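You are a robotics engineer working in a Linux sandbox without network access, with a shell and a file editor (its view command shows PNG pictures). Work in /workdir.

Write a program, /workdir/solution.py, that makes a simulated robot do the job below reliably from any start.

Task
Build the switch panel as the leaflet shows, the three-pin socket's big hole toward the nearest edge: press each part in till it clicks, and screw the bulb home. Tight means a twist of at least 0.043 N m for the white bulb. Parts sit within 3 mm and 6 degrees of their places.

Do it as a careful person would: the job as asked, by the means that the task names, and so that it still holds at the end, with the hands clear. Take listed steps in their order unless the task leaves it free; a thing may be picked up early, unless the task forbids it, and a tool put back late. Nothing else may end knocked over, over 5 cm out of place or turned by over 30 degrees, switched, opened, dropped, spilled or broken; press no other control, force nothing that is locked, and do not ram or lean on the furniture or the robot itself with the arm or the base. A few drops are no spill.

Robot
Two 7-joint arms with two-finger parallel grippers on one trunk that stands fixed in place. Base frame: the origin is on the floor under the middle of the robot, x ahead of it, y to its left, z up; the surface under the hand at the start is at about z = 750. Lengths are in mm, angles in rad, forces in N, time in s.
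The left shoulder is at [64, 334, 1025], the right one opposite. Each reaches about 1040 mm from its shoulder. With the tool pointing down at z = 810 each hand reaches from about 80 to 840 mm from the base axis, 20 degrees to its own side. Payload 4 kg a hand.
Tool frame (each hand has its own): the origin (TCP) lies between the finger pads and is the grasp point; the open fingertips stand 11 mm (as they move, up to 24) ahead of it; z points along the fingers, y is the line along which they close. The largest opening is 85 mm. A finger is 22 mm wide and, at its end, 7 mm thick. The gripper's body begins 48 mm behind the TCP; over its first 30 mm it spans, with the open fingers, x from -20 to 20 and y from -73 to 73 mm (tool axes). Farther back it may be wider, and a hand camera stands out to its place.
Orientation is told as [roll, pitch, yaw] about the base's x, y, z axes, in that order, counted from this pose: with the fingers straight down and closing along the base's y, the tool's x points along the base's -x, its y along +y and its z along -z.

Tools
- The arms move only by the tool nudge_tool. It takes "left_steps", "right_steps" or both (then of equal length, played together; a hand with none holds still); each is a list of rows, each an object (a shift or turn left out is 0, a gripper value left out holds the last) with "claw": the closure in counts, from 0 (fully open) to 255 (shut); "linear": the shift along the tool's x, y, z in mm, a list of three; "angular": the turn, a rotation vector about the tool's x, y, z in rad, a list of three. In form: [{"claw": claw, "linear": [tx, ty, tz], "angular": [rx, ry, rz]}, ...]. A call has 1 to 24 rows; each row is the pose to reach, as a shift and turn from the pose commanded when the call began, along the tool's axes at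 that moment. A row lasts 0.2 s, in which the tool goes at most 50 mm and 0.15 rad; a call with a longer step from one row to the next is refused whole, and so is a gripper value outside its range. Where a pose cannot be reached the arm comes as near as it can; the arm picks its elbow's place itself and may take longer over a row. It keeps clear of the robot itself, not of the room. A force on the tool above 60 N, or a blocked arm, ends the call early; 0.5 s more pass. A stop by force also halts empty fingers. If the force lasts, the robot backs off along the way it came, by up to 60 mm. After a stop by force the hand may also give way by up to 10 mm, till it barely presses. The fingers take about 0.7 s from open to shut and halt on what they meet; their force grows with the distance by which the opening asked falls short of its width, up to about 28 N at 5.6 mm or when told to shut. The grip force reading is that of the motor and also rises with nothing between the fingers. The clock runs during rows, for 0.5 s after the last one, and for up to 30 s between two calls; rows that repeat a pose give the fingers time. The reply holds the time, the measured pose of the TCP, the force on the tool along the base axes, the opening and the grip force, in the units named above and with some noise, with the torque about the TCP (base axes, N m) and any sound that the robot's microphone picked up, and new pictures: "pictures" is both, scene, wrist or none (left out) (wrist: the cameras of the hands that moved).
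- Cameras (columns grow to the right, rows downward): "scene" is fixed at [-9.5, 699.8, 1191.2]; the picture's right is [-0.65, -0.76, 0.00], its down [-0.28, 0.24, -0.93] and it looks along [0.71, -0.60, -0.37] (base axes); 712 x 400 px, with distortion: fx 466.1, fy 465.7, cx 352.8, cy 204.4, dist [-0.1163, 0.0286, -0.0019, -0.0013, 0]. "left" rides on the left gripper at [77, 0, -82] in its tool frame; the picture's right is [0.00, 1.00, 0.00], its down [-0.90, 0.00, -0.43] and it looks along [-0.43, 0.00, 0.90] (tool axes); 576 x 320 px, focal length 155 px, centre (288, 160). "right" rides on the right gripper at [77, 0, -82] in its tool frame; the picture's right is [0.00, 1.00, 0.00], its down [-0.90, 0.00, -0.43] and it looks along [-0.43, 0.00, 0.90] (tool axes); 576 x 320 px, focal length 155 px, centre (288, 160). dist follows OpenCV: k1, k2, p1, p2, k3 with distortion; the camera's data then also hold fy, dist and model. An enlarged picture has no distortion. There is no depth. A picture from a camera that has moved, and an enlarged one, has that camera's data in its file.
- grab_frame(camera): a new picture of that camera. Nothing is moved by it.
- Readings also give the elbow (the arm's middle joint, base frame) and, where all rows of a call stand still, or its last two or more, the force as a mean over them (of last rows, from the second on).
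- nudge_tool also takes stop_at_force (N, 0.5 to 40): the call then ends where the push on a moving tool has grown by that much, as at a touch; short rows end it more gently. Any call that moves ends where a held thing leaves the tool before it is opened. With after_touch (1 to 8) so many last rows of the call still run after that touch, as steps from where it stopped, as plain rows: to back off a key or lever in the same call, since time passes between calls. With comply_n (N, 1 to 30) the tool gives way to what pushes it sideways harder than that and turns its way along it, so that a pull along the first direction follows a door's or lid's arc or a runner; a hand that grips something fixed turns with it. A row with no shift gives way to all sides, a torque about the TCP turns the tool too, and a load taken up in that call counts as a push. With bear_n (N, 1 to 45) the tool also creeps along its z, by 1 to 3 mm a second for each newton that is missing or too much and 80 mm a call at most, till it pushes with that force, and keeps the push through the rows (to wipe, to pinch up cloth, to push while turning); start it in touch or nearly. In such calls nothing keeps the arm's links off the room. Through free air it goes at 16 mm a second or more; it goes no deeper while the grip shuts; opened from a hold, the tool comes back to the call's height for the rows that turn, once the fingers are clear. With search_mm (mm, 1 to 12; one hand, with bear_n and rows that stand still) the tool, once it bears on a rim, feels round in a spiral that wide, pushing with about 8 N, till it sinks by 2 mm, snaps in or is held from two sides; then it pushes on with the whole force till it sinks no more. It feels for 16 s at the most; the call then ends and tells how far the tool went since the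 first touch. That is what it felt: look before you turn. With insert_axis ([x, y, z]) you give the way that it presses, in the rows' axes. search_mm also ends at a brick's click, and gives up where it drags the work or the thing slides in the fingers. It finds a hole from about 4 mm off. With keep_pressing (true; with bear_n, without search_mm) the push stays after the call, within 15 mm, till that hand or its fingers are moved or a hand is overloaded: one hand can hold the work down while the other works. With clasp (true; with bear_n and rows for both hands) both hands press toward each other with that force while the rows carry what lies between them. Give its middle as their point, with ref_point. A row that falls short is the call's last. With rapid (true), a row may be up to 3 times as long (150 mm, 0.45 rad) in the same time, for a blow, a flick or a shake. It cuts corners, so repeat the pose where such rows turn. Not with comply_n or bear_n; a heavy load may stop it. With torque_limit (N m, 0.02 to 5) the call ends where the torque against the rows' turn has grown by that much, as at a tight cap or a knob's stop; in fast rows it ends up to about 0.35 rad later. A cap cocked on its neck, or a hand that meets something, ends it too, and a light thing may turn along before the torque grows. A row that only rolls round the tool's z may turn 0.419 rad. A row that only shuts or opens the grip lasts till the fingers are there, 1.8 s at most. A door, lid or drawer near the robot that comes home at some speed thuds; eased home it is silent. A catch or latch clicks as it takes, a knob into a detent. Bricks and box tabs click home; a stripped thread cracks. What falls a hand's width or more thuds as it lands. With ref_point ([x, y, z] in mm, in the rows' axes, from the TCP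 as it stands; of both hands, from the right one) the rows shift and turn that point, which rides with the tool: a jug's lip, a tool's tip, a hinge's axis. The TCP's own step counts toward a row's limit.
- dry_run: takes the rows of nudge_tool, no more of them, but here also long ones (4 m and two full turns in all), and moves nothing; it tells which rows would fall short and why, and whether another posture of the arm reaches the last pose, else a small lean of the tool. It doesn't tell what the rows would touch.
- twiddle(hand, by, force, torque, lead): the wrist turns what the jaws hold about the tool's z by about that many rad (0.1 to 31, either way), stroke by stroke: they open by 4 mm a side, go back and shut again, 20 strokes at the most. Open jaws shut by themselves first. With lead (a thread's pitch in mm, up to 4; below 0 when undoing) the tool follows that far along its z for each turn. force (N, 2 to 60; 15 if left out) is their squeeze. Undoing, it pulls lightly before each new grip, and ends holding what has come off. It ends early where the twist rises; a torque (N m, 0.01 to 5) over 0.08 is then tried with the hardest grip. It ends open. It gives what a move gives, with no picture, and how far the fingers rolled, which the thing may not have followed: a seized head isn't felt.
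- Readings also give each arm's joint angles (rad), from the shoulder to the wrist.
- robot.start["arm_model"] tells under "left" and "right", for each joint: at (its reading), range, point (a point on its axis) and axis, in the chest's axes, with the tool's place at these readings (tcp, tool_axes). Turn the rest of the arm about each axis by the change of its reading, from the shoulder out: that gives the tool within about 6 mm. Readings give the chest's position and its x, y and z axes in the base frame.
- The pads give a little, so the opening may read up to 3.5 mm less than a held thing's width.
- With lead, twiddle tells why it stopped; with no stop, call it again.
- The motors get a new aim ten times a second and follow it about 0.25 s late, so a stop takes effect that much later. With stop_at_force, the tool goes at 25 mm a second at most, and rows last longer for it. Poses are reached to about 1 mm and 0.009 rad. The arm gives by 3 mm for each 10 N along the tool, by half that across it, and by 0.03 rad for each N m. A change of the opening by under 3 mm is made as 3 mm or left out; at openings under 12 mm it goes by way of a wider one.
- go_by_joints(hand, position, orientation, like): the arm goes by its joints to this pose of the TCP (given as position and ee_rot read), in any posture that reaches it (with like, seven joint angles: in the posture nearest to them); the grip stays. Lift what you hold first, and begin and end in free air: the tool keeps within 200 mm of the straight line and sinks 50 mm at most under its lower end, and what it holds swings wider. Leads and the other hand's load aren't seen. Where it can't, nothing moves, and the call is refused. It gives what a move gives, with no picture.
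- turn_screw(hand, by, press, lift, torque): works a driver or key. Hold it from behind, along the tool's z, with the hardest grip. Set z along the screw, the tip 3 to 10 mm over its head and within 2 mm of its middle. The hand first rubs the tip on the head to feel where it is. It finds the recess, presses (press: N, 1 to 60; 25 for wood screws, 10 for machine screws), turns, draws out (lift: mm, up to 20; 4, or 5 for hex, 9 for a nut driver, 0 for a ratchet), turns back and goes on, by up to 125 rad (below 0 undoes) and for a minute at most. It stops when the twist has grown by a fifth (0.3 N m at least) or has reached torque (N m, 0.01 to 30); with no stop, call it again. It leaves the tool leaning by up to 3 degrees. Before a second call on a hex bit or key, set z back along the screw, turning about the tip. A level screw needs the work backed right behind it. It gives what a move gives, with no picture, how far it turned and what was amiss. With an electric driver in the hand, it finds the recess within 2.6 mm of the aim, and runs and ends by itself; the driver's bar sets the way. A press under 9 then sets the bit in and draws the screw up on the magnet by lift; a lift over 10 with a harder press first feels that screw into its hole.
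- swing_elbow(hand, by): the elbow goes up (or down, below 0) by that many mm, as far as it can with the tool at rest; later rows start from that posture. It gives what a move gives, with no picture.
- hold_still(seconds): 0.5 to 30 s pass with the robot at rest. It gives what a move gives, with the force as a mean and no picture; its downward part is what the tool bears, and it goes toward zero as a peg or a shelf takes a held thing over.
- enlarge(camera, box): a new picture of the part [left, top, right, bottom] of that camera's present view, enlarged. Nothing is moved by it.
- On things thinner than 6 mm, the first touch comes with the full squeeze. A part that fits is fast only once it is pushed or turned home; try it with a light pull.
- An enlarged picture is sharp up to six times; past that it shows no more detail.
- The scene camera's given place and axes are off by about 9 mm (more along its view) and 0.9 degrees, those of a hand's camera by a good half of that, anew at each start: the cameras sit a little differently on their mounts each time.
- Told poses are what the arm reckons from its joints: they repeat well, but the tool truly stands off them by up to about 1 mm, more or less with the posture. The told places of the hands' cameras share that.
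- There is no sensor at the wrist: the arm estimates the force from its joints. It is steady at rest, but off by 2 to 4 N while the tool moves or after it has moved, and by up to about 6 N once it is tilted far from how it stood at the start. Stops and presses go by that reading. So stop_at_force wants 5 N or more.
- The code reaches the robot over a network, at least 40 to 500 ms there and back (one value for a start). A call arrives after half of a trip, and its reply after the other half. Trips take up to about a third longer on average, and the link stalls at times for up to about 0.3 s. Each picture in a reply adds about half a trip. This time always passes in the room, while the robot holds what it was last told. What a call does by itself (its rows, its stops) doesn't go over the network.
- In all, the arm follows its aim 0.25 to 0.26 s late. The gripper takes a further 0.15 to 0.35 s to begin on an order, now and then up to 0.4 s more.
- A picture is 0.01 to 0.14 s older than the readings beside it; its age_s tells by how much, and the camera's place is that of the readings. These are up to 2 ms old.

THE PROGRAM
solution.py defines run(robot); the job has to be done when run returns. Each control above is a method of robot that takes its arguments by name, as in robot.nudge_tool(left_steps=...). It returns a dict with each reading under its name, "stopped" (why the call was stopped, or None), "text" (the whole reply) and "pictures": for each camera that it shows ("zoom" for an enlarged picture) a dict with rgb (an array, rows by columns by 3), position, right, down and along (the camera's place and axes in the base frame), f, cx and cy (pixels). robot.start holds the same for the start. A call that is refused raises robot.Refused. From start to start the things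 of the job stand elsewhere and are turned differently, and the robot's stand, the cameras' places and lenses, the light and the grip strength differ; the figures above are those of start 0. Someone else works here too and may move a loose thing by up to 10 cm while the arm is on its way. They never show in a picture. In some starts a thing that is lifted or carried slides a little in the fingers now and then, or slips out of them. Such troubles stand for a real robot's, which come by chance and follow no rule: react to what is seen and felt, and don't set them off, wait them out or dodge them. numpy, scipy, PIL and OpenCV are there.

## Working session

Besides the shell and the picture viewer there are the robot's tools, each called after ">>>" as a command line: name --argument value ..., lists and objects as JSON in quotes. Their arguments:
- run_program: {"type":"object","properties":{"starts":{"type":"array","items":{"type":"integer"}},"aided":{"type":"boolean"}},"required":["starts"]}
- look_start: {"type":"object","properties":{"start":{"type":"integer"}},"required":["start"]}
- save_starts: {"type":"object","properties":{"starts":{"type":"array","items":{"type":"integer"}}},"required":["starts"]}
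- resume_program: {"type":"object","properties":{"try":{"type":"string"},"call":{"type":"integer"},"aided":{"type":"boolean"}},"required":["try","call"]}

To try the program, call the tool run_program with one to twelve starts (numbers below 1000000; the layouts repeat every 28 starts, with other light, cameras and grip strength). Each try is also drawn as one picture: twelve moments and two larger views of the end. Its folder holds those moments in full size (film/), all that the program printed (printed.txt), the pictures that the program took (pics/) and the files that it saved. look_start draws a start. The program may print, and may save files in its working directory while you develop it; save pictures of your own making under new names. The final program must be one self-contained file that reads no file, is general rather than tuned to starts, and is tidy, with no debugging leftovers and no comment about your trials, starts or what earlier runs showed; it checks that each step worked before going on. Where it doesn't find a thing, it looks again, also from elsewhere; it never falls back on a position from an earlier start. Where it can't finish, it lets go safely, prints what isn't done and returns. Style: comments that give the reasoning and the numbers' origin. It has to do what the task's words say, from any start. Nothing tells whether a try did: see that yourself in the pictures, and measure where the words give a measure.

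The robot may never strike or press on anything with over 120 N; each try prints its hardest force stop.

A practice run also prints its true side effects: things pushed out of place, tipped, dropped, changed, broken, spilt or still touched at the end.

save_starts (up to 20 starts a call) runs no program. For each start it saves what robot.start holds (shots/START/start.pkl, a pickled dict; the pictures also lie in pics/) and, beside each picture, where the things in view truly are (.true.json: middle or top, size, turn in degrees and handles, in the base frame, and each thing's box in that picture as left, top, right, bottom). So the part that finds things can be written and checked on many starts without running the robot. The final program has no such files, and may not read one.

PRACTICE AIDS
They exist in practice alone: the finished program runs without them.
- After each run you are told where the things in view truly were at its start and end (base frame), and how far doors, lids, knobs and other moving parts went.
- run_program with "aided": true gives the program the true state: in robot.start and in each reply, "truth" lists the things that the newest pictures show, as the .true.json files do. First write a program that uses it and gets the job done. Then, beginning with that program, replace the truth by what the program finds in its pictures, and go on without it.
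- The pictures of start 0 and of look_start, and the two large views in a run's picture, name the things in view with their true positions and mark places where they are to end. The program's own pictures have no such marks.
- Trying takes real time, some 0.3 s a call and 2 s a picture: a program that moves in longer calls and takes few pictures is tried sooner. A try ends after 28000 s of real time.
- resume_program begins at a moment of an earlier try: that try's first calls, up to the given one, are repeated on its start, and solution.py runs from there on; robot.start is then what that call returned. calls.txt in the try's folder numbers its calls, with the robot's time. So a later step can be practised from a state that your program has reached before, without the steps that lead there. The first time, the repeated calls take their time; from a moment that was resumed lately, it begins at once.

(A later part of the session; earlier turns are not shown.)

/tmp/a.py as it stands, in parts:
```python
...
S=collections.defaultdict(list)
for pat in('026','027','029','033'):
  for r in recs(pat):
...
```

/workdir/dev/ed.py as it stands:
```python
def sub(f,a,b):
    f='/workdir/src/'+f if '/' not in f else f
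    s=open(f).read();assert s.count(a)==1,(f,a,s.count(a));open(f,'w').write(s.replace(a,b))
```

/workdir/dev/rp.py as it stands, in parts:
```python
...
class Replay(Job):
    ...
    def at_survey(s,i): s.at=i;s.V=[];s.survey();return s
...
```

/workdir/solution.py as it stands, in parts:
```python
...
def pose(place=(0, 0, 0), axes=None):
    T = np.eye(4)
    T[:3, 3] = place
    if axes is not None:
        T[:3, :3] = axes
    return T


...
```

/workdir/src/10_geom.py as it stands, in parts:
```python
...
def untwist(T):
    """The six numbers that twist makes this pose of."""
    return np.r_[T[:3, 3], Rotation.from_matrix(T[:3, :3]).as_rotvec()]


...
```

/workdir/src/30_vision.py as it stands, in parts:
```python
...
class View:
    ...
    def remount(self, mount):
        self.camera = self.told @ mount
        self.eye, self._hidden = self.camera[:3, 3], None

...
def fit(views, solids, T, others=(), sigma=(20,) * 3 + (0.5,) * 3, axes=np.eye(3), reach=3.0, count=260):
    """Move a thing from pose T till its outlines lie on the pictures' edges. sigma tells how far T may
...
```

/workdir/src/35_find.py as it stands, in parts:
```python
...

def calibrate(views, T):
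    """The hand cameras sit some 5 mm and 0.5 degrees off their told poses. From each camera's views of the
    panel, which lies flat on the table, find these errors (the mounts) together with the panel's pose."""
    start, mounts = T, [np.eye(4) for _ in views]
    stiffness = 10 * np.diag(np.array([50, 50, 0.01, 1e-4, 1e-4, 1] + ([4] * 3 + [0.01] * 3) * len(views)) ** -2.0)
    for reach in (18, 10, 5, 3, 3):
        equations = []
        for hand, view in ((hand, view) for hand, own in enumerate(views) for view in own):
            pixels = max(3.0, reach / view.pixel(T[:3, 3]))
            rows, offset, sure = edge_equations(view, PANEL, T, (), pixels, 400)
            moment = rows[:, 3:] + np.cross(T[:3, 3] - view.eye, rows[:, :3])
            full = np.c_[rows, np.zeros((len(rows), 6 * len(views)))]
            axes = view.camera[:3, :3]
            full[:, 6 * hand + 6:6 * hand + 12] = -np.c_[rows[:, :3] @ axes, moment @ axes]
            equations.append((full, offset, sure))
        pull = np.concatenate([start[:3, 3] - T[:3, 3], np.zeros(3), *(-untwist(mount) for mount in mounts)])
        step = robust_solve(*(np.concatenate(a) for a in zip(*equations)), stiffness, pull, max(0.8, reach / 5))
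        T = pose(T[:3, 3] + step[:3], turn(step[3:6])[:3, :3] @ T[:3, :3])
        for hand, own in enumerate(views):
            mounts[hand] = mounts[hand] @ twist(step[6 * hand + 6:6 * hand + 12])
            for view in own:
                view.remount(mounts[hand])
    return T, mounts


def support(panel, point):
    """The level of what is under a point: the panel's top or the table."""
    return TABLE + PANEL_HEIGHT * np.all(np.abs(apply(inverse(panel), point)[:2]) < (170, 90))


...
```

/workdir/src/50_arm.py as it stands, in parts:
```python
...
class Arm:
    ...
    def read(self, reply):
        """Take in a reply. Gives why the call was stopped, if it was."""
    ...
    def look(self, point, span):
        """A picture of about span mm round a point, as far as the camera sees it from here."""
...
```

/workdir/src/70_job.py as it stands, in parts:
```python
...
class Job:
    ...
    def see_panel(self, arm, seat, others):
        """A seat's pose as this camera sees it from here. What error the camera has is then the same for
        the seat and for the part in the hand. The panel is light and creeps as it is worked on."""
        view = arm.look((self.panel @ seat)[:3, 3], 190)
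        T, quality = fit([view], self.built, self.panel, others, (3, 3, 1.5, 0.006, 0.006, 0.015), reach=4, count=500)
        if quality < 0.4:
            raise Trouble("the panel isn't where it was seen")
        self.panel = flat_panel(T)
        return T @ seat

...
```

```bash
cd /workdir && cat src/50_arm.py; cat dev/dbg.py; cat dev/sm.sh dev/lg.sh dev/ed.py dev/mk.sh
```

```text
# ----------------------------------------------------------------------------------------------
# Moving an arm
# ----------------------------------------------------------------------------------------------

SHUT = 255
HOVER = 60.0   # how far over a pose the hand stops to look: no part lies over 45 mm high
# Each hand looks the table over from four standpoints on its side: x, y, the lean that the reach asks for,
# and the x of the middles of two close pictures. The first is where it parks, with the joints at PARKED.
STATIONS = [(420, 520, 0.0, (370, 560)), (685, 400, 0.42, (720, 880)),
            (685, 60, 0.42, (720, 880)), (420, 60, 0.0, (370, 560))]
STATION_LEVEL = TABLE + 320   # about where the hands start, over everything on the table
PARKED = [-0.5, 0.25, 0, 1.5, 0, 1.35, 0.5]


class Trouble(Exception):
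    """A step has not worked: things may no longer be where they were thought to be."""


def leaning(place, lean, yaw=np.pi):
    """A tool pose whose fingers point off straight down by a level vector (rad). With yaw pi the camera
    is on the far side and the last joint in the middle of its range."""
    return pose(place) @ turn((lean[1], -lean[0], 0)) @ turn(Z * yaw) @ pose(axes=DOWN)


class Arm:
    """One arm with its gripper and its camera, and its latest readings."""

    def __init__(self, robot, name):
        start = robot.start
        self.robot, self.name = robot, name
        self.kinematics = Kinematics(start["arm_model"][name], start["chest position"])
        self.side = np.sign(self.kinematics.shoulder[1])
        self.clicks = 0
        self.read(start)
        picture = start["pictures"][name]
        self.lens = inverse(self.pose) @ camera_pose(picture)
        self.f, self.size = picture["f"], np.array(picture["rgb"].shape[1::-1])
        self.mount, self.gains = np.eye(4), None
        self.stations = [leaning((x, y * self.side, STATION_LEVEL), (lean, 0)) for x, y, lean, _ in STATIONS]
        self.load, self.source = None, None   # the points of the part in hand, and the pose it was taken at
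        self.tried = []                       # poses that have been tried for the present part

    def listen(self, reply):
        self.clicks += len(re.findall(r"heard.*(?:snap|click)", reply["text"]))

    def read(self, reply):
        """Take in a reply. Gives why the call was stopped, if it was."""
        place, angles, self.joints, self.elbow, self.opening = (
            reply[f"{self.name}_{key}"] for key in ("position", "ee_rot", "joint angles", "elbow", "grip_width"))
        self.pose = pose(place, Rotation.from_euler("xyz", angles).as_matrix() @ DOWN)
        self.listen(reply)
        if "left the tool" in (reply["stopped"] or ""):
            self.load = None
        return reply["stopped"]

    def rows(self, poses, closure=None, **options):
        """One call through some poses. Gives why it was stopped, if it was. The rows are counted from where
        the tool stands rather than from where it was sent, so that each call makes up for the last one's error."""
        grip = {} if closure is None else {"claw": closure}
        steps = [dict(linear=six[:3].tolist(), angular=six[3:].tolist(), **grip)
                 for six in (untwist(inverse(self.pose) @ T) for T in poses)]
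        return self.read(self.robot.nudge_tool(**{self.name + "_steps": steps}, **options))

    def line(self, goal, step, **options):
        """A short straight move in rows of about step mm; the last is repeated to let the arm settle."""
        six = untwist(inverse(self.pose) @ goal)
        count = int(min(max(np.linalg.norm(six[:3]) / step, np.linalg.norm(six[3:]) / 0.12), 22)) + 1
        return self.rows([self.pose @ twist(six * min(k / count, 1)) for k in range(1, count + 2)], **options)

    def settle(self, goal):
        """Go to a nearby pose, and once more if the first move ends over 0.5 mm off to the side."""
        self.line(goal, 3)
        if np.hypot(*(self.pose - goal)[:2, 3]) > 0.5:
            self.line(goal, 3)

    def rise(self, by, **options):
        return self.line(shifted(self.pose, by * Z), 15, **options)

    def bear(self, force, wiggle=0.0, **options):
        """Push straight down with a force for 2 s, or for 4 s while turning twice to and fro about the vertical."""
        up = self.pose[2, :3]
        angles = wiggle * np.sin(np.linspace(0, 4 * np.pi, 21)[1:]) if wiggle else np.zeros(10)
        self.rows([self.pose @ turn(up * a) for a in angles], bear_n=force, insert_axis=(-up).tolist(), **options)

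    def push(self, force, wiggle=0.0):
        """The arm gives most at its shoulder, so it would push outward with half the force as well, which jams
        a part in its slot. So it gives way sideways."""
        self.bear(force, wiggle, comply_n=3)

    def grip(self, closure):
        self.read(self.robot.nudge_tool(**{self.name + "_steps": [{"claw": closure}]}))

    def let_go(self, slack):
        """Open by slack mm and rise."""
        self.load = None
        self.grip(claw(self.opening + slack))
        self.rise(HOVER)

    def travel(self, goal, heights, closure=None):
        """Go to a pose, keeping 25 mm over all that is in the way, and no higher than need be."""
        sag = self.kinematics.elbow_top(self.pose) - self.elbow[2]
        if sag > 45:   # the elbow drifts round; the reach was planned with it up
            self.read(self.robot.swing_elbow(hand=self.name, by=float(sag)))
        for _ in range(3):
            path = self.kinematics.path(self.pose, goal, self.joints[6])
            room = np.min(heights.clearance(path, self.opening) + heights.clearance(path, 85), axis=0)
            if self.load is not None:
                room = np.minimum(room, heights.over(heights.wide, path, self.load))
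            lift = ndimage.uniform_filter1d(ndimage.maximum_filter1d(np.maximum(25 - room, 0), 41), 21)
            rise, fall = np.linspace(0, lift[0], 60), np.linspace(lift[-1], 0, 60)
            path = np.concatenate([path[[0] * 60], path, path[[-1] * 60]])
            path[:, 2, 3] += np.r_[rise, lift, fall]
            self.follow(path, closure)
            distance, angle = gap(self.pose, goal)
            if distance < 8 and angle < 0.06:
                return
        raise Trouble(f"the {self.name} arm fell short of a pose")

    def follow(self, path, closure):
        """Go along a path in rows that share it evenly, each well under the 50 mm and 0.15 rad that a row may have."""
        turns = Rotation.from_matrix(np.swapaxes(path[:-1, :3, :3], 1, 2) @ path[1:, :3, :3]).magnitude()
        shifts = np.linalg.norm(np.diff(path[:, :3, 3], axis=0), axis=1)
        done = np.r_[0, np.cumsum(np.maximum(shifts / 40, turns / 0.115))]
        marks = np.searchsorted(done, np.linspace(0, done[-1], int(done[-1]) + 2)[1:])
        poses = list(path[marks]) + [path[-1]]
        for first in range(0, len(poses), 24):
            distance, angle = gap(self.pose, poses[first])
            if distance > 49.5 or angle > 0.149:
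                return   # it has fallen behind
            stopped = self.rows(poses[first:first + 24], closure)
            if stopped:
                raise Trouble(f"the {self.name} arm was stopped on its way: {stopped}")

    def parked(self):
        return gap(self.pose, self.stations[0])[0] < 10

    def park(self, heights):
        """Go out of the other arm's way. Joints that have wound up are unwound there, far from everything."""
        if not self.parked():
            with suppress(Trouble):
                self.travel(self.stations[0], heights(), 0)
        wound = np.abs(np.subtract(self.joints, PARKED)).max() > 1.8
        if gap(self.pose, self.stations[0])[0] < 150 and (wound or not self.parked()):
            with suppress(self.robot.Refused):
                self.read(self.robot.go_by_joints(hand=self.name, position=self.stations[0][:3, 3].tolist(),
                                                  orientation=[0, 0, np.pi], like=PARKED))
        if not self.parked():
            raise Trouble(f"the {self.name} arm can't get out of the way")

    def look(self, point, span):
        """A picture of about span mm round a point, as far as the camera sees it from here."""
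        local = apply(inverse(self.pose @ self.lens @ self.mount), point)
        depth = max(local[2], 20)
        half = self.size / 2 * np.clip(span * self.f / depth / self.size[1], 1 / 6, 1)   # it is sharp up to six times
        middle = np.clip(self.size / 2 + self.f * local[:2] / depth, half, self.size - half)
        reply = self.robot.enlarge(camera=self.name, box=[round(v) for v in (*middle - half, *middle + half)])
        self.listen(reply)
        view = View(reply["pictures"]["zoom"], self.gains, self.lens, self.mount, self.opening)
        self.gains = view.gains
        return view


# ======== DEV ONLY ========
import pickle,time,traceback,os,base64,zlib,sys
np.set_printoptions(precision=1,suppress=True,linewidth=200)
PAD_OUT=2600
class D: hard=0;calls=0;n=0;t=0;job=None;on=True;reply=None;views=[];low=[]
class Rob:
    def __init__(s,r): s.r=r;s.start=r.start;s.Refused=r.Refused
    def __getattr__(s,name):
        f=getattr(s.r,name)
        def g(**k):
            r=f(**k);D.calls+=1
            if name=='enlarge': D.truth=r.get('truth')
            if 'time' in r: D.t=r['time'];D.reply=r
            odd=[l for l in r['text'].split('\n') if not l.startswith(('stops so far','left_','right_','time','chest','picture','truth','left joints allow','right joints allow')) and l.strip()]
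            if (name!='enlarge' and (odd or name not in('nudge_tool','swing_elbow'))) or 'heard' in r['text']: print('      #%d %s'%(D.calls,name),' / '.join(odd).replace('the force on the tool changed by as much as was asked; the commanded pose now lies on the row\'s line, as far along as the tool got','force')[:400])
            m=re.search(r'hardest at (\d+)',r['text'])
            if m and int(m[1])>max(D.hard,45): D.hard=int(m[1]);print('      #%d HARDEST'%D.calls,m[1])
            return r
        return g
def _ov(view,solids,T,others,T0):
    im=np.clip(view.rgb,0,255).astype('u1')[...,::-1].copy()
    s=outline_samples(view,solids,T,list(others),300)
    if s is not None:
        for u in view.project(s[0]): cv2.circle(im,(int(u[0]*16-8),int(u[1]*16-8)),9,(255,0,255),-1,cv2.LINE_AA,4)
    return im
KIT=[k for st in STEPS for k,_ in st]
_fit=fit
def fit(views,solids,T,others=(),*a,**k):
    T1,q=_fit(views,solids,T,others,*a,**k)
    who=sys._getframe(1).f_code.co_name
    if who=='<listcomp>': who=sys._getframe(2).f_code.co_name
    if who not in('rate','find_panel'):
        D.n+=1;d=np.r_[T1[:3,3]-T[:3,3],Rotation.from_matrix(T1[:3,:3]@T[:3,:3].T).as_rotvec()*57.3]
        print('    fit%d %s q %.2f'%(D.n,who,q),T1[:3,3],d,_err(solids,T1))
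        cv2.imwrite('f%03d.jpg'%D.n,_ov(views[0],solids,T1,others,T))
        D.recs.append(dict(n=D.n,who=who,views=[v.rec for v in views],solids=_nm(solids),T=T,others=[(_nm(s),U) for s,U in others],a=a,k=k,T1=T1,q=q,truth=D.truth))
        pickle.dump(D.recs,open('fits.pkl','wb'))
    return T1,q
def _nm(s):
    if s[0] is PANEL[0]: return 'panel' if len(s)==len(PANEL) else ('panel',len(s))
    return next((k.name for k in KIT if k.solids is s),None)
D.recs=[];D.truth=None
def _err(solids,T):
    if not D.truth: return ''
    L=D.truth['things'] if isinstance(D.truth,dict) else D.truth
    if solids[0] is PANEL[0]: solids=PANEL
    P=np.concatenate([s.points for s in solids]);m=apply(T,(P.min(0)+P.max(0))/2)
    if solids is PANEL: L=[t for t in L if 'box' in t['name']]
    L=[t for t in L if 'centre' in t]
    if not L: return ''
    t=min(L,key=lambda t:np.linalg.norm(m-t['centre']))
    if np.linalg.norm(m-t['centre'])>25: return ''
    return 'E %s %.0f'%(m-t['centre'],(np.degrees(np.arctan2(T[1,0],T[0,0]))-t.get('yaw',0)+45)%90-45)
_look=Arm.look
def look(s,p,span):
    v=_look(s,p,span);v.rec=(D.calls,s.name,s.gains,s.lens,s.mount,s.opening);return v
Arm.look=look
_bear=Arm.bear
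def bear(s,force,wiggle=0,**o):
    z=s.pose.copy();_bear(s,force,wiggle,**o);print('    bear #%d'%D.calls,force,'WIGGLE' if wiggle else list(o),'z %.1f d'%s.pose[2,3],(s.pose-z)[:3,3],'%.1f deg'%(57.3*gap(s.pose,z)[1]),'F',np.array(D.reply[s.name+'_force']),'w',s.opening)
Arm.bear=bear
_lg=Arm.let_go
def let_go(s,slack):
    z=s.pose.copy();s.load=None;s.grip(claw(s.opening+slack));d=(s.pose-z)[:3,3]
    if np.abs(d).max()>1.5: print('    letgo jumped',d)
    s.rise(HOVER)
Arm.let_go=let_go
_line=Arm.line
def line(s,goal,step,**o):
    r=_line(s,goal,step,**o)
    if (o and (r or step<=5)) or step<=3: print('    line #%d %s'%(D.calls,o.get('stop_at_force','')),'z %.1f err'%s.pose[2,3],(s.pose-goal)[:3,3],'%.1f deg'%(57.3*gap(s.pose,goal)[1]),'F',np.array(D.reply[s.name+'_force']),'w',s.opening)
    return r
Arm.line=line
def _ln(T): return '%d%s'%(np.degrees(angle_between(T[:3,2],-Z)),'v' if T[2,0]<-.05 else '')
_take=Job.take
def take(s,m,slack):
    print('  t=%.0f #%d'%(D.t,D.calls),m.part.kind.name,m.arm.name,m.part.pose[:3,3],_ln(m.part.pose@m.grip.pose),'>',_ln(m.goal@m.grip.pose),m.place[1] if m.place else m.goal[:3,3],'w',m.grip.width,'short %.1f cost %.1f'%(m.short,m.cost),'askew'*m.grip.askew,'slack',slack)
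    return _take(s,m,slack)
Job.take=take
_drag=Job.drag
def drag(s,part,arm,tool,shift):
    print('  t=%.0f #%d DRAG'%(D.t,D.calls),part.kind.name,arm.name,part.pose[:3,3],_ln(tool),shift);_drag(s,part,arm,tool,shift)
Job.drag=drag
_press=Job.press
def press(s,part,seat,force):
    a=_press(s,part,seat,force);print('    pressed',a.name,_ln(a.pose));return a
Job.press=press
_fp=find_parts
_ex=examine
def examine(views,kinds,place,known,earlier):
    G=_ex(views,kinds,place,known,earlier);G.sort(key=lambda g:-g[0])
    print('    EXAMINE #%d'%D.calls,place,len(views),[(k.name,round(float(sc),2),T[:3,3].round().tolist(),int(np.degrees(np.arccos(np.clip(T[2,2],-1,1))))) for sc,k,T in G[:2]])
    if views and G: cv2.imwrite('e%03d.jpg'%D.calls,np.hstack([_ov(v,G[0][1].solids,G[0][2],known,None) for v in views]))
    return G
def find_parts(views,wanted,known,allowed,earlier,closer):
    F=_fp(views,wanted,known,allowed,earlier,closer);miss=list(wanted)
    for sc,k,T in F: miss.remove(k)
    print('  SURVEY #%d'%D.calls,len(F),'missing',[k.name for k in miss],'low',[(k.name,T[:3,3].round().tolist(),round(float(sc),2)) for sc,k,T in F if sc<0.55 or T[2,3]>772])
    D.found=F;return F
_survey=Job.survey
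def survey(s):
    old=list(s.loose);_survey(s);save_state(s)
    if old: print('  NEW',[(p.kind.name,p.pose[:3,3].round().tolist(),round(float(p.pose[2,2]),2)) for p in s.loose if not any(q.kind is p.kind and gap(p.pose,q.pose)[0]<6 for q in old)])
Job.survey=survey
_fn=Job.fit_next
def fit_next(s):
    _fn(s);save_state(s)
Job.fit_next=fit_next
KINDS={k.name:k for k in KIT}
def save_state(j):
    st=dict(model=MODEL,panel=j.panel,top=np.packbits(j.top),clutter=(j.clutter-TABLE).round().astype('i2'),todo=[(k.name,a) for k,a in j.todo],built=[(s.points,s.colour,s.mark,s.sunk,s.through) for s in j.built[len(PANEL):]],
      loose=[(p.kind.name,p.pose,p.doubt,p.aligned) for p in j.loose],arms=[(a.lens,a.f,a.size,a.mount,a.gains) for a in j.arms],calls=D.calls)
    open('state%03d.pkl'%D.calls,'wb').write(zlib.compress(pickle.dumps(st)))
_Job=Job
def make_job(robot):
    global MODEL
    if 'STATE' not in globals():
        MODEL=robot.start['arm_model'];return _Job(Rob(robot)),False
    st=pickle.loads(zlib.decompress(base64.b64decode(STATE)));MODEL=st['model'];r=Rob(robot);r.start=dict(robot.start)
    r.start['arm_model']=MODEL;r.start['pictures']={h:dict(position=[0,0,0],right=X,down=Y,along=Z,f=1,rgb=np.zeros((3,3,3))) for h in('left','right')};r.start['text']=''
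    if 'left_position' not in r.start:
        q=robot.hold_still(seconds=0.5);q.pop('pictures',None);q['text']='';r.start.update(q);st['calls']+=1
    j=_Job(r);j.panel=st['panel'];j.top=np.unpackbits(st['top'])[:GROUND[...,0].size].reshape(GROUND.shape[:2])>0;j.clutter=(st['clutter']+TABLE).astype('f4')
    j.todo=[(KINDS[k],a) for k,a in st['todo']];j.built=PANEL+([Solid(*s) for s in st['built']] if 'built' in st else [s.moved(T) for k,T in st['seated'] for s in KINDS[k].solids])
    for k,T,l,q in st['loose']: p=Part(KINDS[k],T);p.doubt=l;p.aligned=q;j.loose.append(p)
    for a,v in zip(j.arms,st['arms']): a.lens,a.f,a.size,a.mount,a.gains=v
    D.calls=st['calls'];return j,True
_run=run
def run(robot):
    global Job
    j,resumed=make_job(robot);t0=time.time();Job=lambda r:j
    if resumed:
        def skip():
            del j.survey
        j.survey=skip
    if 'hook' in globals(): hook(j)
    try: _run(robot)
    except Exception: print(traceback.format_exc()[-1500:])
    print('real %.0f'%(time.time()-t0));print('.'*int(globals().get('PAD_OUT',0)))
for d in runs/$1_*; do echo "== $d: presses $(grep -c 'pressed' $d/printed.txt)/$(grep -cE 'bear #[0-9]* 30' $d/printed.txt)/$(grep -cE 'bear #[0-9]* 40' $d/printed.txt) search $(grep -c 'since the first touch' $d/printed.txt) askew $(grep -c ' askew ' $d/printed.txt) thud $(grep -c 'thud' $d/printed.txt) $(grep -E 'Not done|built|Error' $d/printed.txt | cut -c1-50)"; grep -E "Looking again|DRAG|HARDEST|NEW \[\(|missing \['|passed its limit|go_by" $d/printed.txt | sed 's/ low .*//; s/stopped in row.*force on the tool//; s/(the readings.*//; s/Looking again/LA/' | cut -c1-130 | uniq -c | sed 's/^ *1 //' | head -${2:-8}; done
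# lg.sh run : cleaned log
sed -e 's/stops so far: [0-9]*, the hardest at [0-9]* N//' -e 's/nudge_tool  *\/ /nudge_tool /' -e 's/; the commanded pose is now the measured one//' -e 's/stopped in row \([0-9]*\) ([a-z]* hand)/row\1/' runs/$1/printed.txt | grep -vE "nudge_tool *$|swing_elbow *$" | cut -c1-${2:-170}
def sub(f,a,b):
    f='/workdir/src/'+f if '/' not in f else f
    s=open(f).read();assert s.count(a)==1,(f,a,s.count(a));open(f,'w').write(s.replace(a,b))
cd /workdir; cat src/*.py "$@" > solution.py; python3 -c "import ast;ast.parse(open('solution.py').read())"
```

```bash
cd /workdir && export OMP_NUM_THREADS=1 OPENBLAS_NUM_THREADS=1 && python3 - <<'E'
exec(open('dev/ed.py').read())
sub('70_job.py','''        view = arm.look((self.panel @ seat)[:3, 3], 190)
        T, quality = fit([view], self.built, self.panel, others, (3, 3, 1.5, 0.006, 0.006, 0.015), reach=4, count=500)
        if quality < 0.4:
''','''        view, T, quality = arm.look((self.panel @ seat)[:3, 3], 190), self.panel, 0.0
        # If it is farther off than the search reaches, the wrong edges give a middling fit. So the search widens.
        for off in (4, 8, 16):
            sigma = (0.75 * off, 0.75 * off, 1.5, 0.006, 0.006, 0.004 * off)
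            other, better = fit([view], self.built, self.panel, others, sigma, reach=off, count=500)
            if better > quality + 0.04:
                T, quality = other, better
            if quality > 0.8:
                break
        if quality < 0.4:
''')
E
sed -i "s/for pat in('026','027','029','033')/for pat in('029','033')/" /tmp/a.py; sh dev/mk.sh; python3 /tmp/a.py; grep -n "def recs" -A14 dev/fh.py
```

```text
2 4 q 0.95 [-0.16  0.   -0.15] | 2 8 q 0.95 [-0.16  0.   -0.15] | 
4 4 q 0.95 [-0.15  0.04 -0.14] | 4 8 q 0.95 [-0.15  0.03 -0.13] | 
5 4 q 0.93 [-0.15  0.05 -0.13] | 5 8 q 0.95 [-0.15  0.05 -0.14] | 
6 4 q 0.53 [ 0.56  5.47 -0.13] | 6 8 q 0.94 [-0.15  0.06 -0.13] | 
7 4 q 0.51 [ 0.61  5.9  -0.12] | 7 8 q 0.94 [-0.15  0.07 -0.13] | 
28 mean [-0.04 -0.25  0.16] sd [0.74 0.84 0.21] max [1.71 2.22 0.49]
[('start57', 'l', [0.9, -1.7, 0.5]), ('start76', 'l', [-1.7, -0.9, -0.2]), ('start116', 'l', [-0.7, -2.1, 0.1]), ('start116', 'r', [1.7, -0.7, 0.4]), ('start119', 'l', [1.0, 1.9, 0.3]), ('start120', 'l', [0.3, -2.2, 0.4])]
18:def recs(pat):
19-    for d in sorted(glob.glob(f'runs/{pat}*')):
20-        if os.path.exists(d+'/fits.pkl'):
21-            _B['b']=built(pickle.loads(zlib.decompress(open(max(glob.glob(d+'/state*.pkl'),key=lambda f:int(f.split('state')[1][:-4])),'rb').read())))
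22-            for r in pickle.load(open(d+'/fits.pkl','rb')):
23-                r['run']=os.path.basename(d)
24-                if r['solids'] and all(n for n,_ in r['others']): yield r
25-def ov(view,solids,T,others,text=''):
26-    im=np.clip(view.rgb,0,255).astype('u1')[...,::-1].copy();s=outline_samples(view,solids,T,list(others),300)
27-    if s is not None:
28-        for u in view.project(s[0]): cv2.circle(im,(int(u[0]*16-8),int(u[1]*16-8)),9,(255,0,255),-1,cv2.LINE_AA,4)
29-    cv2.putText(im,text,(4,16),0,.5,(0,255,255),1);return im
30-def sheet(ims,cols,path,crop=None):
31-    if crop: ims=[np.r_[i[:20,:crop],i[20:,288-crop//2:288+crop//2]] for i in ims]
32-    while len(ims)%cols: ims.append(ims[0]*0)
```

```bash
cd /workdir && export OMP_NUM_THREADS=1 OPENBLAS_NUM_THREADS=1 && cat > /tmp/a.py <<'E'
exec(open('/workdir/dev/rp.py').read())
class Done(Exception): pass
def find_table(v): raise Done
for run in sys.argv[1:]:
    j=Replay(run)
    try: j.at_survey(0)
    except Done: pass
    print(run,j.panel[:3,3],[ (untwist(a.mount)*(1,1,1,57.3,57.3,57.3)).round(2).tolist() for a in j.arms])
E
python3 /tmp/a.py 032_start119 033_start119; cat runs/032_start119/printed.txt | head -30
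```

```text
032_start119 [441.43 -23.78 792.  ] [[0.74, -0.55, 0.49, -0.2, -0.14, -0.01], [3.45, -4.4, -10.87, 0.0, 0.16, -0.35]]
033_start119 [442.23 -23.52 792.  ] [[0.63, -0.79, 0.26, -0.14, -0.16, -0.03], [3.24, -6.23, -11.71, -0.14, 0.17, -0.41]]
Looking again: the fan regulator doesn't go into its place
Looking again: the panel isn't where it was seen
Looking again: the green plug isn't in the fingers
Looking again: the green plug isn't where it was seen
Looking again: the green plug isn't where it was seen
Looking again: the green plug isn't where it was seen
Looking again: the green plug isn't where it was seen
Looking again: the green plug isn't where it was seen
Looking again: the green plug isn't where it was seen
Looking again: the green plug isn't where it was seen
Not done: green plug, black plug, bulb
```

```bash
cd /workdir && export OMP_NUM_THREADS=1 OPENBLAS_NUM_THREADS=1 && cat > /tmp/a.py <<'E'
exec(open('/workdir/dev/rp.py').read())
class Done(Exception): pass
src=open('/workdir/src/35_find.py').read()
src=src[src.index('def calibrate'):src.index('def support')]
def variant(sched,prior):
    g=dict(globals());exec(src.replace('(18, 10, 5, 3, 3)',sched).replace('[4] * 3',prior),g);return g['calibrate']
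VS=[variant('(18,10,5,3,3)','[4]*3'),variant('(18,10,5,3,3)','[5,5,10]'),variant('(24,18,12,8,5,5,3,3,3)','[5,5,10]'),variant('(24,18,18,12,12,8,8,5,5,5,3,3,3,3,3,3,3)','[8,8,15]')]
def calibrate(own,T):
    R=[]
    for c in VS:
        for o in own:
            for v in o: v.remount(np.eye(4))
        t=time.time();P,M=c(own,T);R.append(np.r_[P[:2,3],np.concatenate([untwist(m)*(1,1,1,57.3,57.3,57.3) for m in M])])
    np.set_printoptions(precision=1,suppress=True,linewidth=200)
    print(run,R[-1])
    for r in R[:-1]:
        if np.abs(r-R[-1]).max()>0.5: print('      ',r-R[-1])
        else: print('       same')
    raise Done
import time
for run in sys.argv[1:]:
    j=Replay(run)
    try: j.at_survey(0)
    except Done: pass
E
nproc; python3 /tmp/a.py 032_start119 033_start119 033_start116 033_start120 032_start112 032_start113 032_start114 032_start115 032_start117 032_start118 032_start121 029_start57 029_start76
```

```text
1
032_start119 [442.8 -23.8   1.1  -0.8   0.   -0.1  -0.2  -0.    3.3  -8.  -12.2  -0.3   0.2  -0.4]
       [-1.4 -0.  -0.3  0.2  0.5 -0.1  0.   0.   0.1  3.6  1.3  0.3 -0.   0. ]
       [-0.3  0.1 -0.2  0.   0.2 -0.   0.   0.  -0.1  0.9  0.2  0.1 -0.   0. ]
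       [-0.3  0.1 -0.2  0.   0.1 -0.   0.   0.  -0.1  0.8  0.2  0.1 -0.   0. ]
033_start119 [442.8 -23.7   1.   -1.   -0.   -0.1  -0.2  -0.    3.1  -8.1 -12.4  -0.3   0.2  -0.4]
       [-0.6  0.1 -0.3  0.2  0.3 -0.   0.   0.   0.2  1.8  0.7  0.2 -0.   0. ]
       same
       same
033_start116 [598.8 -89.2  -2.3  -4.1 -15.7  -0.5  -0.3  -0.1   7.    3.   -7.3  -0.1  -0.   -0. ]
       same
       same
       same
033_start120 [577.8 -48.9   1.5   2.   -7.5  -0.3  -0.3   0.   -1.2  -0.2   0.7  -0.1  -0.4   0. ]
       same
       same
       same
032_start112 [697.2  60.5  -4.1   0.9  -3.8  -0.3  -0.1  -0.4  -3.5  -0.9   6.4  -0.4  -0.2  -0.2]
       same
       same
       same
032_start113 [598.  -39.4  -1.6   4.3  -1.1   0.2   0.1  -0.2   3.4  -0.1   6.2  -0.   -0.3  -0.3]
       same
       same
       same
032_start114 [597.2  10.5   0.1   3.2  -5.8  -0.2   0.2   0.2   4.1   6.1  -1.   -0.5  -0.4  -0.6]
       same
       same
       same
032_start115 [597.6 -90.    1.8   4.7   1.   -0.2  -0.2  -0.1  -1.4  -3.4  -5.   -0.1  -0.3   0.1]
       same
       same
       same
032_start117 [648.1  60.6   1.    2.8  -6.5   0.1  -0.1  -0.7  -3.5  -2.7  -4.5   0.2   0.2   0.1]
       same
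       same
       same
032_start118 [587.6  51.7  -2.7   0.4   1.   -0.3  -0.1  -0.   -0.5   4.4   5.2  -0.5   0.4  -0.2]
       same
       same
       same
032_start121 [658.8   1.9   1.9  -1.1  -5.2  -0.5   0.4  -0.1  -1.8  -0.8   2.7   0.    0.3  -0.9]
       same
       same
       same
029_start57 [598.  -39.7   1.8   1.5 -15.6   0.2  -0.    0.4   0.2   7.2   0.6  -0.2  -0.2   0.4]
       same
       same
       same
029_start76 [648.2   9.9  -0.8   5.3  -2.1  -0.4  -0.7   0.9  -0.8   2.5   5.4   0.1  -0.1  -0.1]
       same
       same
       same
```

```bash
cd /workdir && export OMP_NUM_THREADS=1 OPENBLAS_NUM_THREADS=1 && python3 - <<'E'
exec(open('dev/ed.py').read())
sub('35_find.py','''    """The hand cameras sit some 5 mm and 0.5 degrees off their told poses. From each camera's views of the
    panel, which lies flat on the table, find these errors (the mounts) together with the panel's pose."""
    start, mounts = T, [np.eye(4) for _ in views]
    stiffness = 10 * np.diag(np.array([50, 50, 0.01, 1e-4, 1e-4, 1] + ([4] * 3 + [0.01] * 3) * len(views)) ** -2.0)
    for reach in (18, 10, 5, 3, 3):
''','''    """The hand cameras sit some 5 mm (more along their view) and 0.5 degrees off their told poses. From each one's
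    views of the panel, which lies flat on the table, find these errors (the mounts) together with the panel's pose."""
    start, mounts = T, [np.eye(4) for _ in views]
    sigma = [50, 50, 0.01, 1e-4, 1e-4, 1] + [6, 6, 12, 0.01, 0.01, 0.01] * len(views)
    stiffness = 10 * np.diag(np.array(sigma) ** -2.0)
    for reach in (24, 18, 12, 8, 5, 4, 3, 3):
''')
E
sh dev/mk.sh; awk 'length>120' solution.py | wc -l; cat > /tmp/a.py <<'E'
exec(open('/workdir/dev/rp.py').read())
class Done(Exception): pass
def find_table(v): raise Done
for run in sys.argv[1:]:
    j=Replay(run)
    try: j.at_survey(0)
    except Done: pass
    print(run,j.panel[:3,3],[ (untwist(a.mount)*(1,1,1,57.3,57.3,57.3)).round(1).tolist() for a in j.arms])
E
python3 /tmp/a.py 032_start119 033_start119 033_start116 029_start57 029_start76
```

```text
0
032_start119 [442.74 -23.74 792.  ] [[1.0, -0.8, 0.1, -0.1, -0.2, -0.0], [3.3, -7.7, -12.1, -0.3, 0.2, -0.4]]
033_start119 [442.8 -23.6 792. ] [[0.9, -0.9, 0.0, -0.1, -0.2, -0.0], [3.1, -7.9, -12.4, -0.3, 0.2, -0.4]]
033_start116 [598.79 -89.21 792.  ] [[-2.3, -4.0, -15.7, -0.5, -0.3, -0.1], [7.0, 3.0, -7.3, -0.1, -0.0, -0.0]]
029_start57 [597.97 -39.7  792.  ] [[1.8, 1.5, -15.6, 0.2, -0.0, 0.4], [0.2, 7.1, 0.5, -0.2, -0.2, 0.4]]
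029_start76 [648.17   9.89 792.  ] [[-0.8, 5.3, -2.1, -0.5, -0.7, 0.9], [-0.8, 2.5, 5.4, 0.1, -0.1, -0.1]]
```

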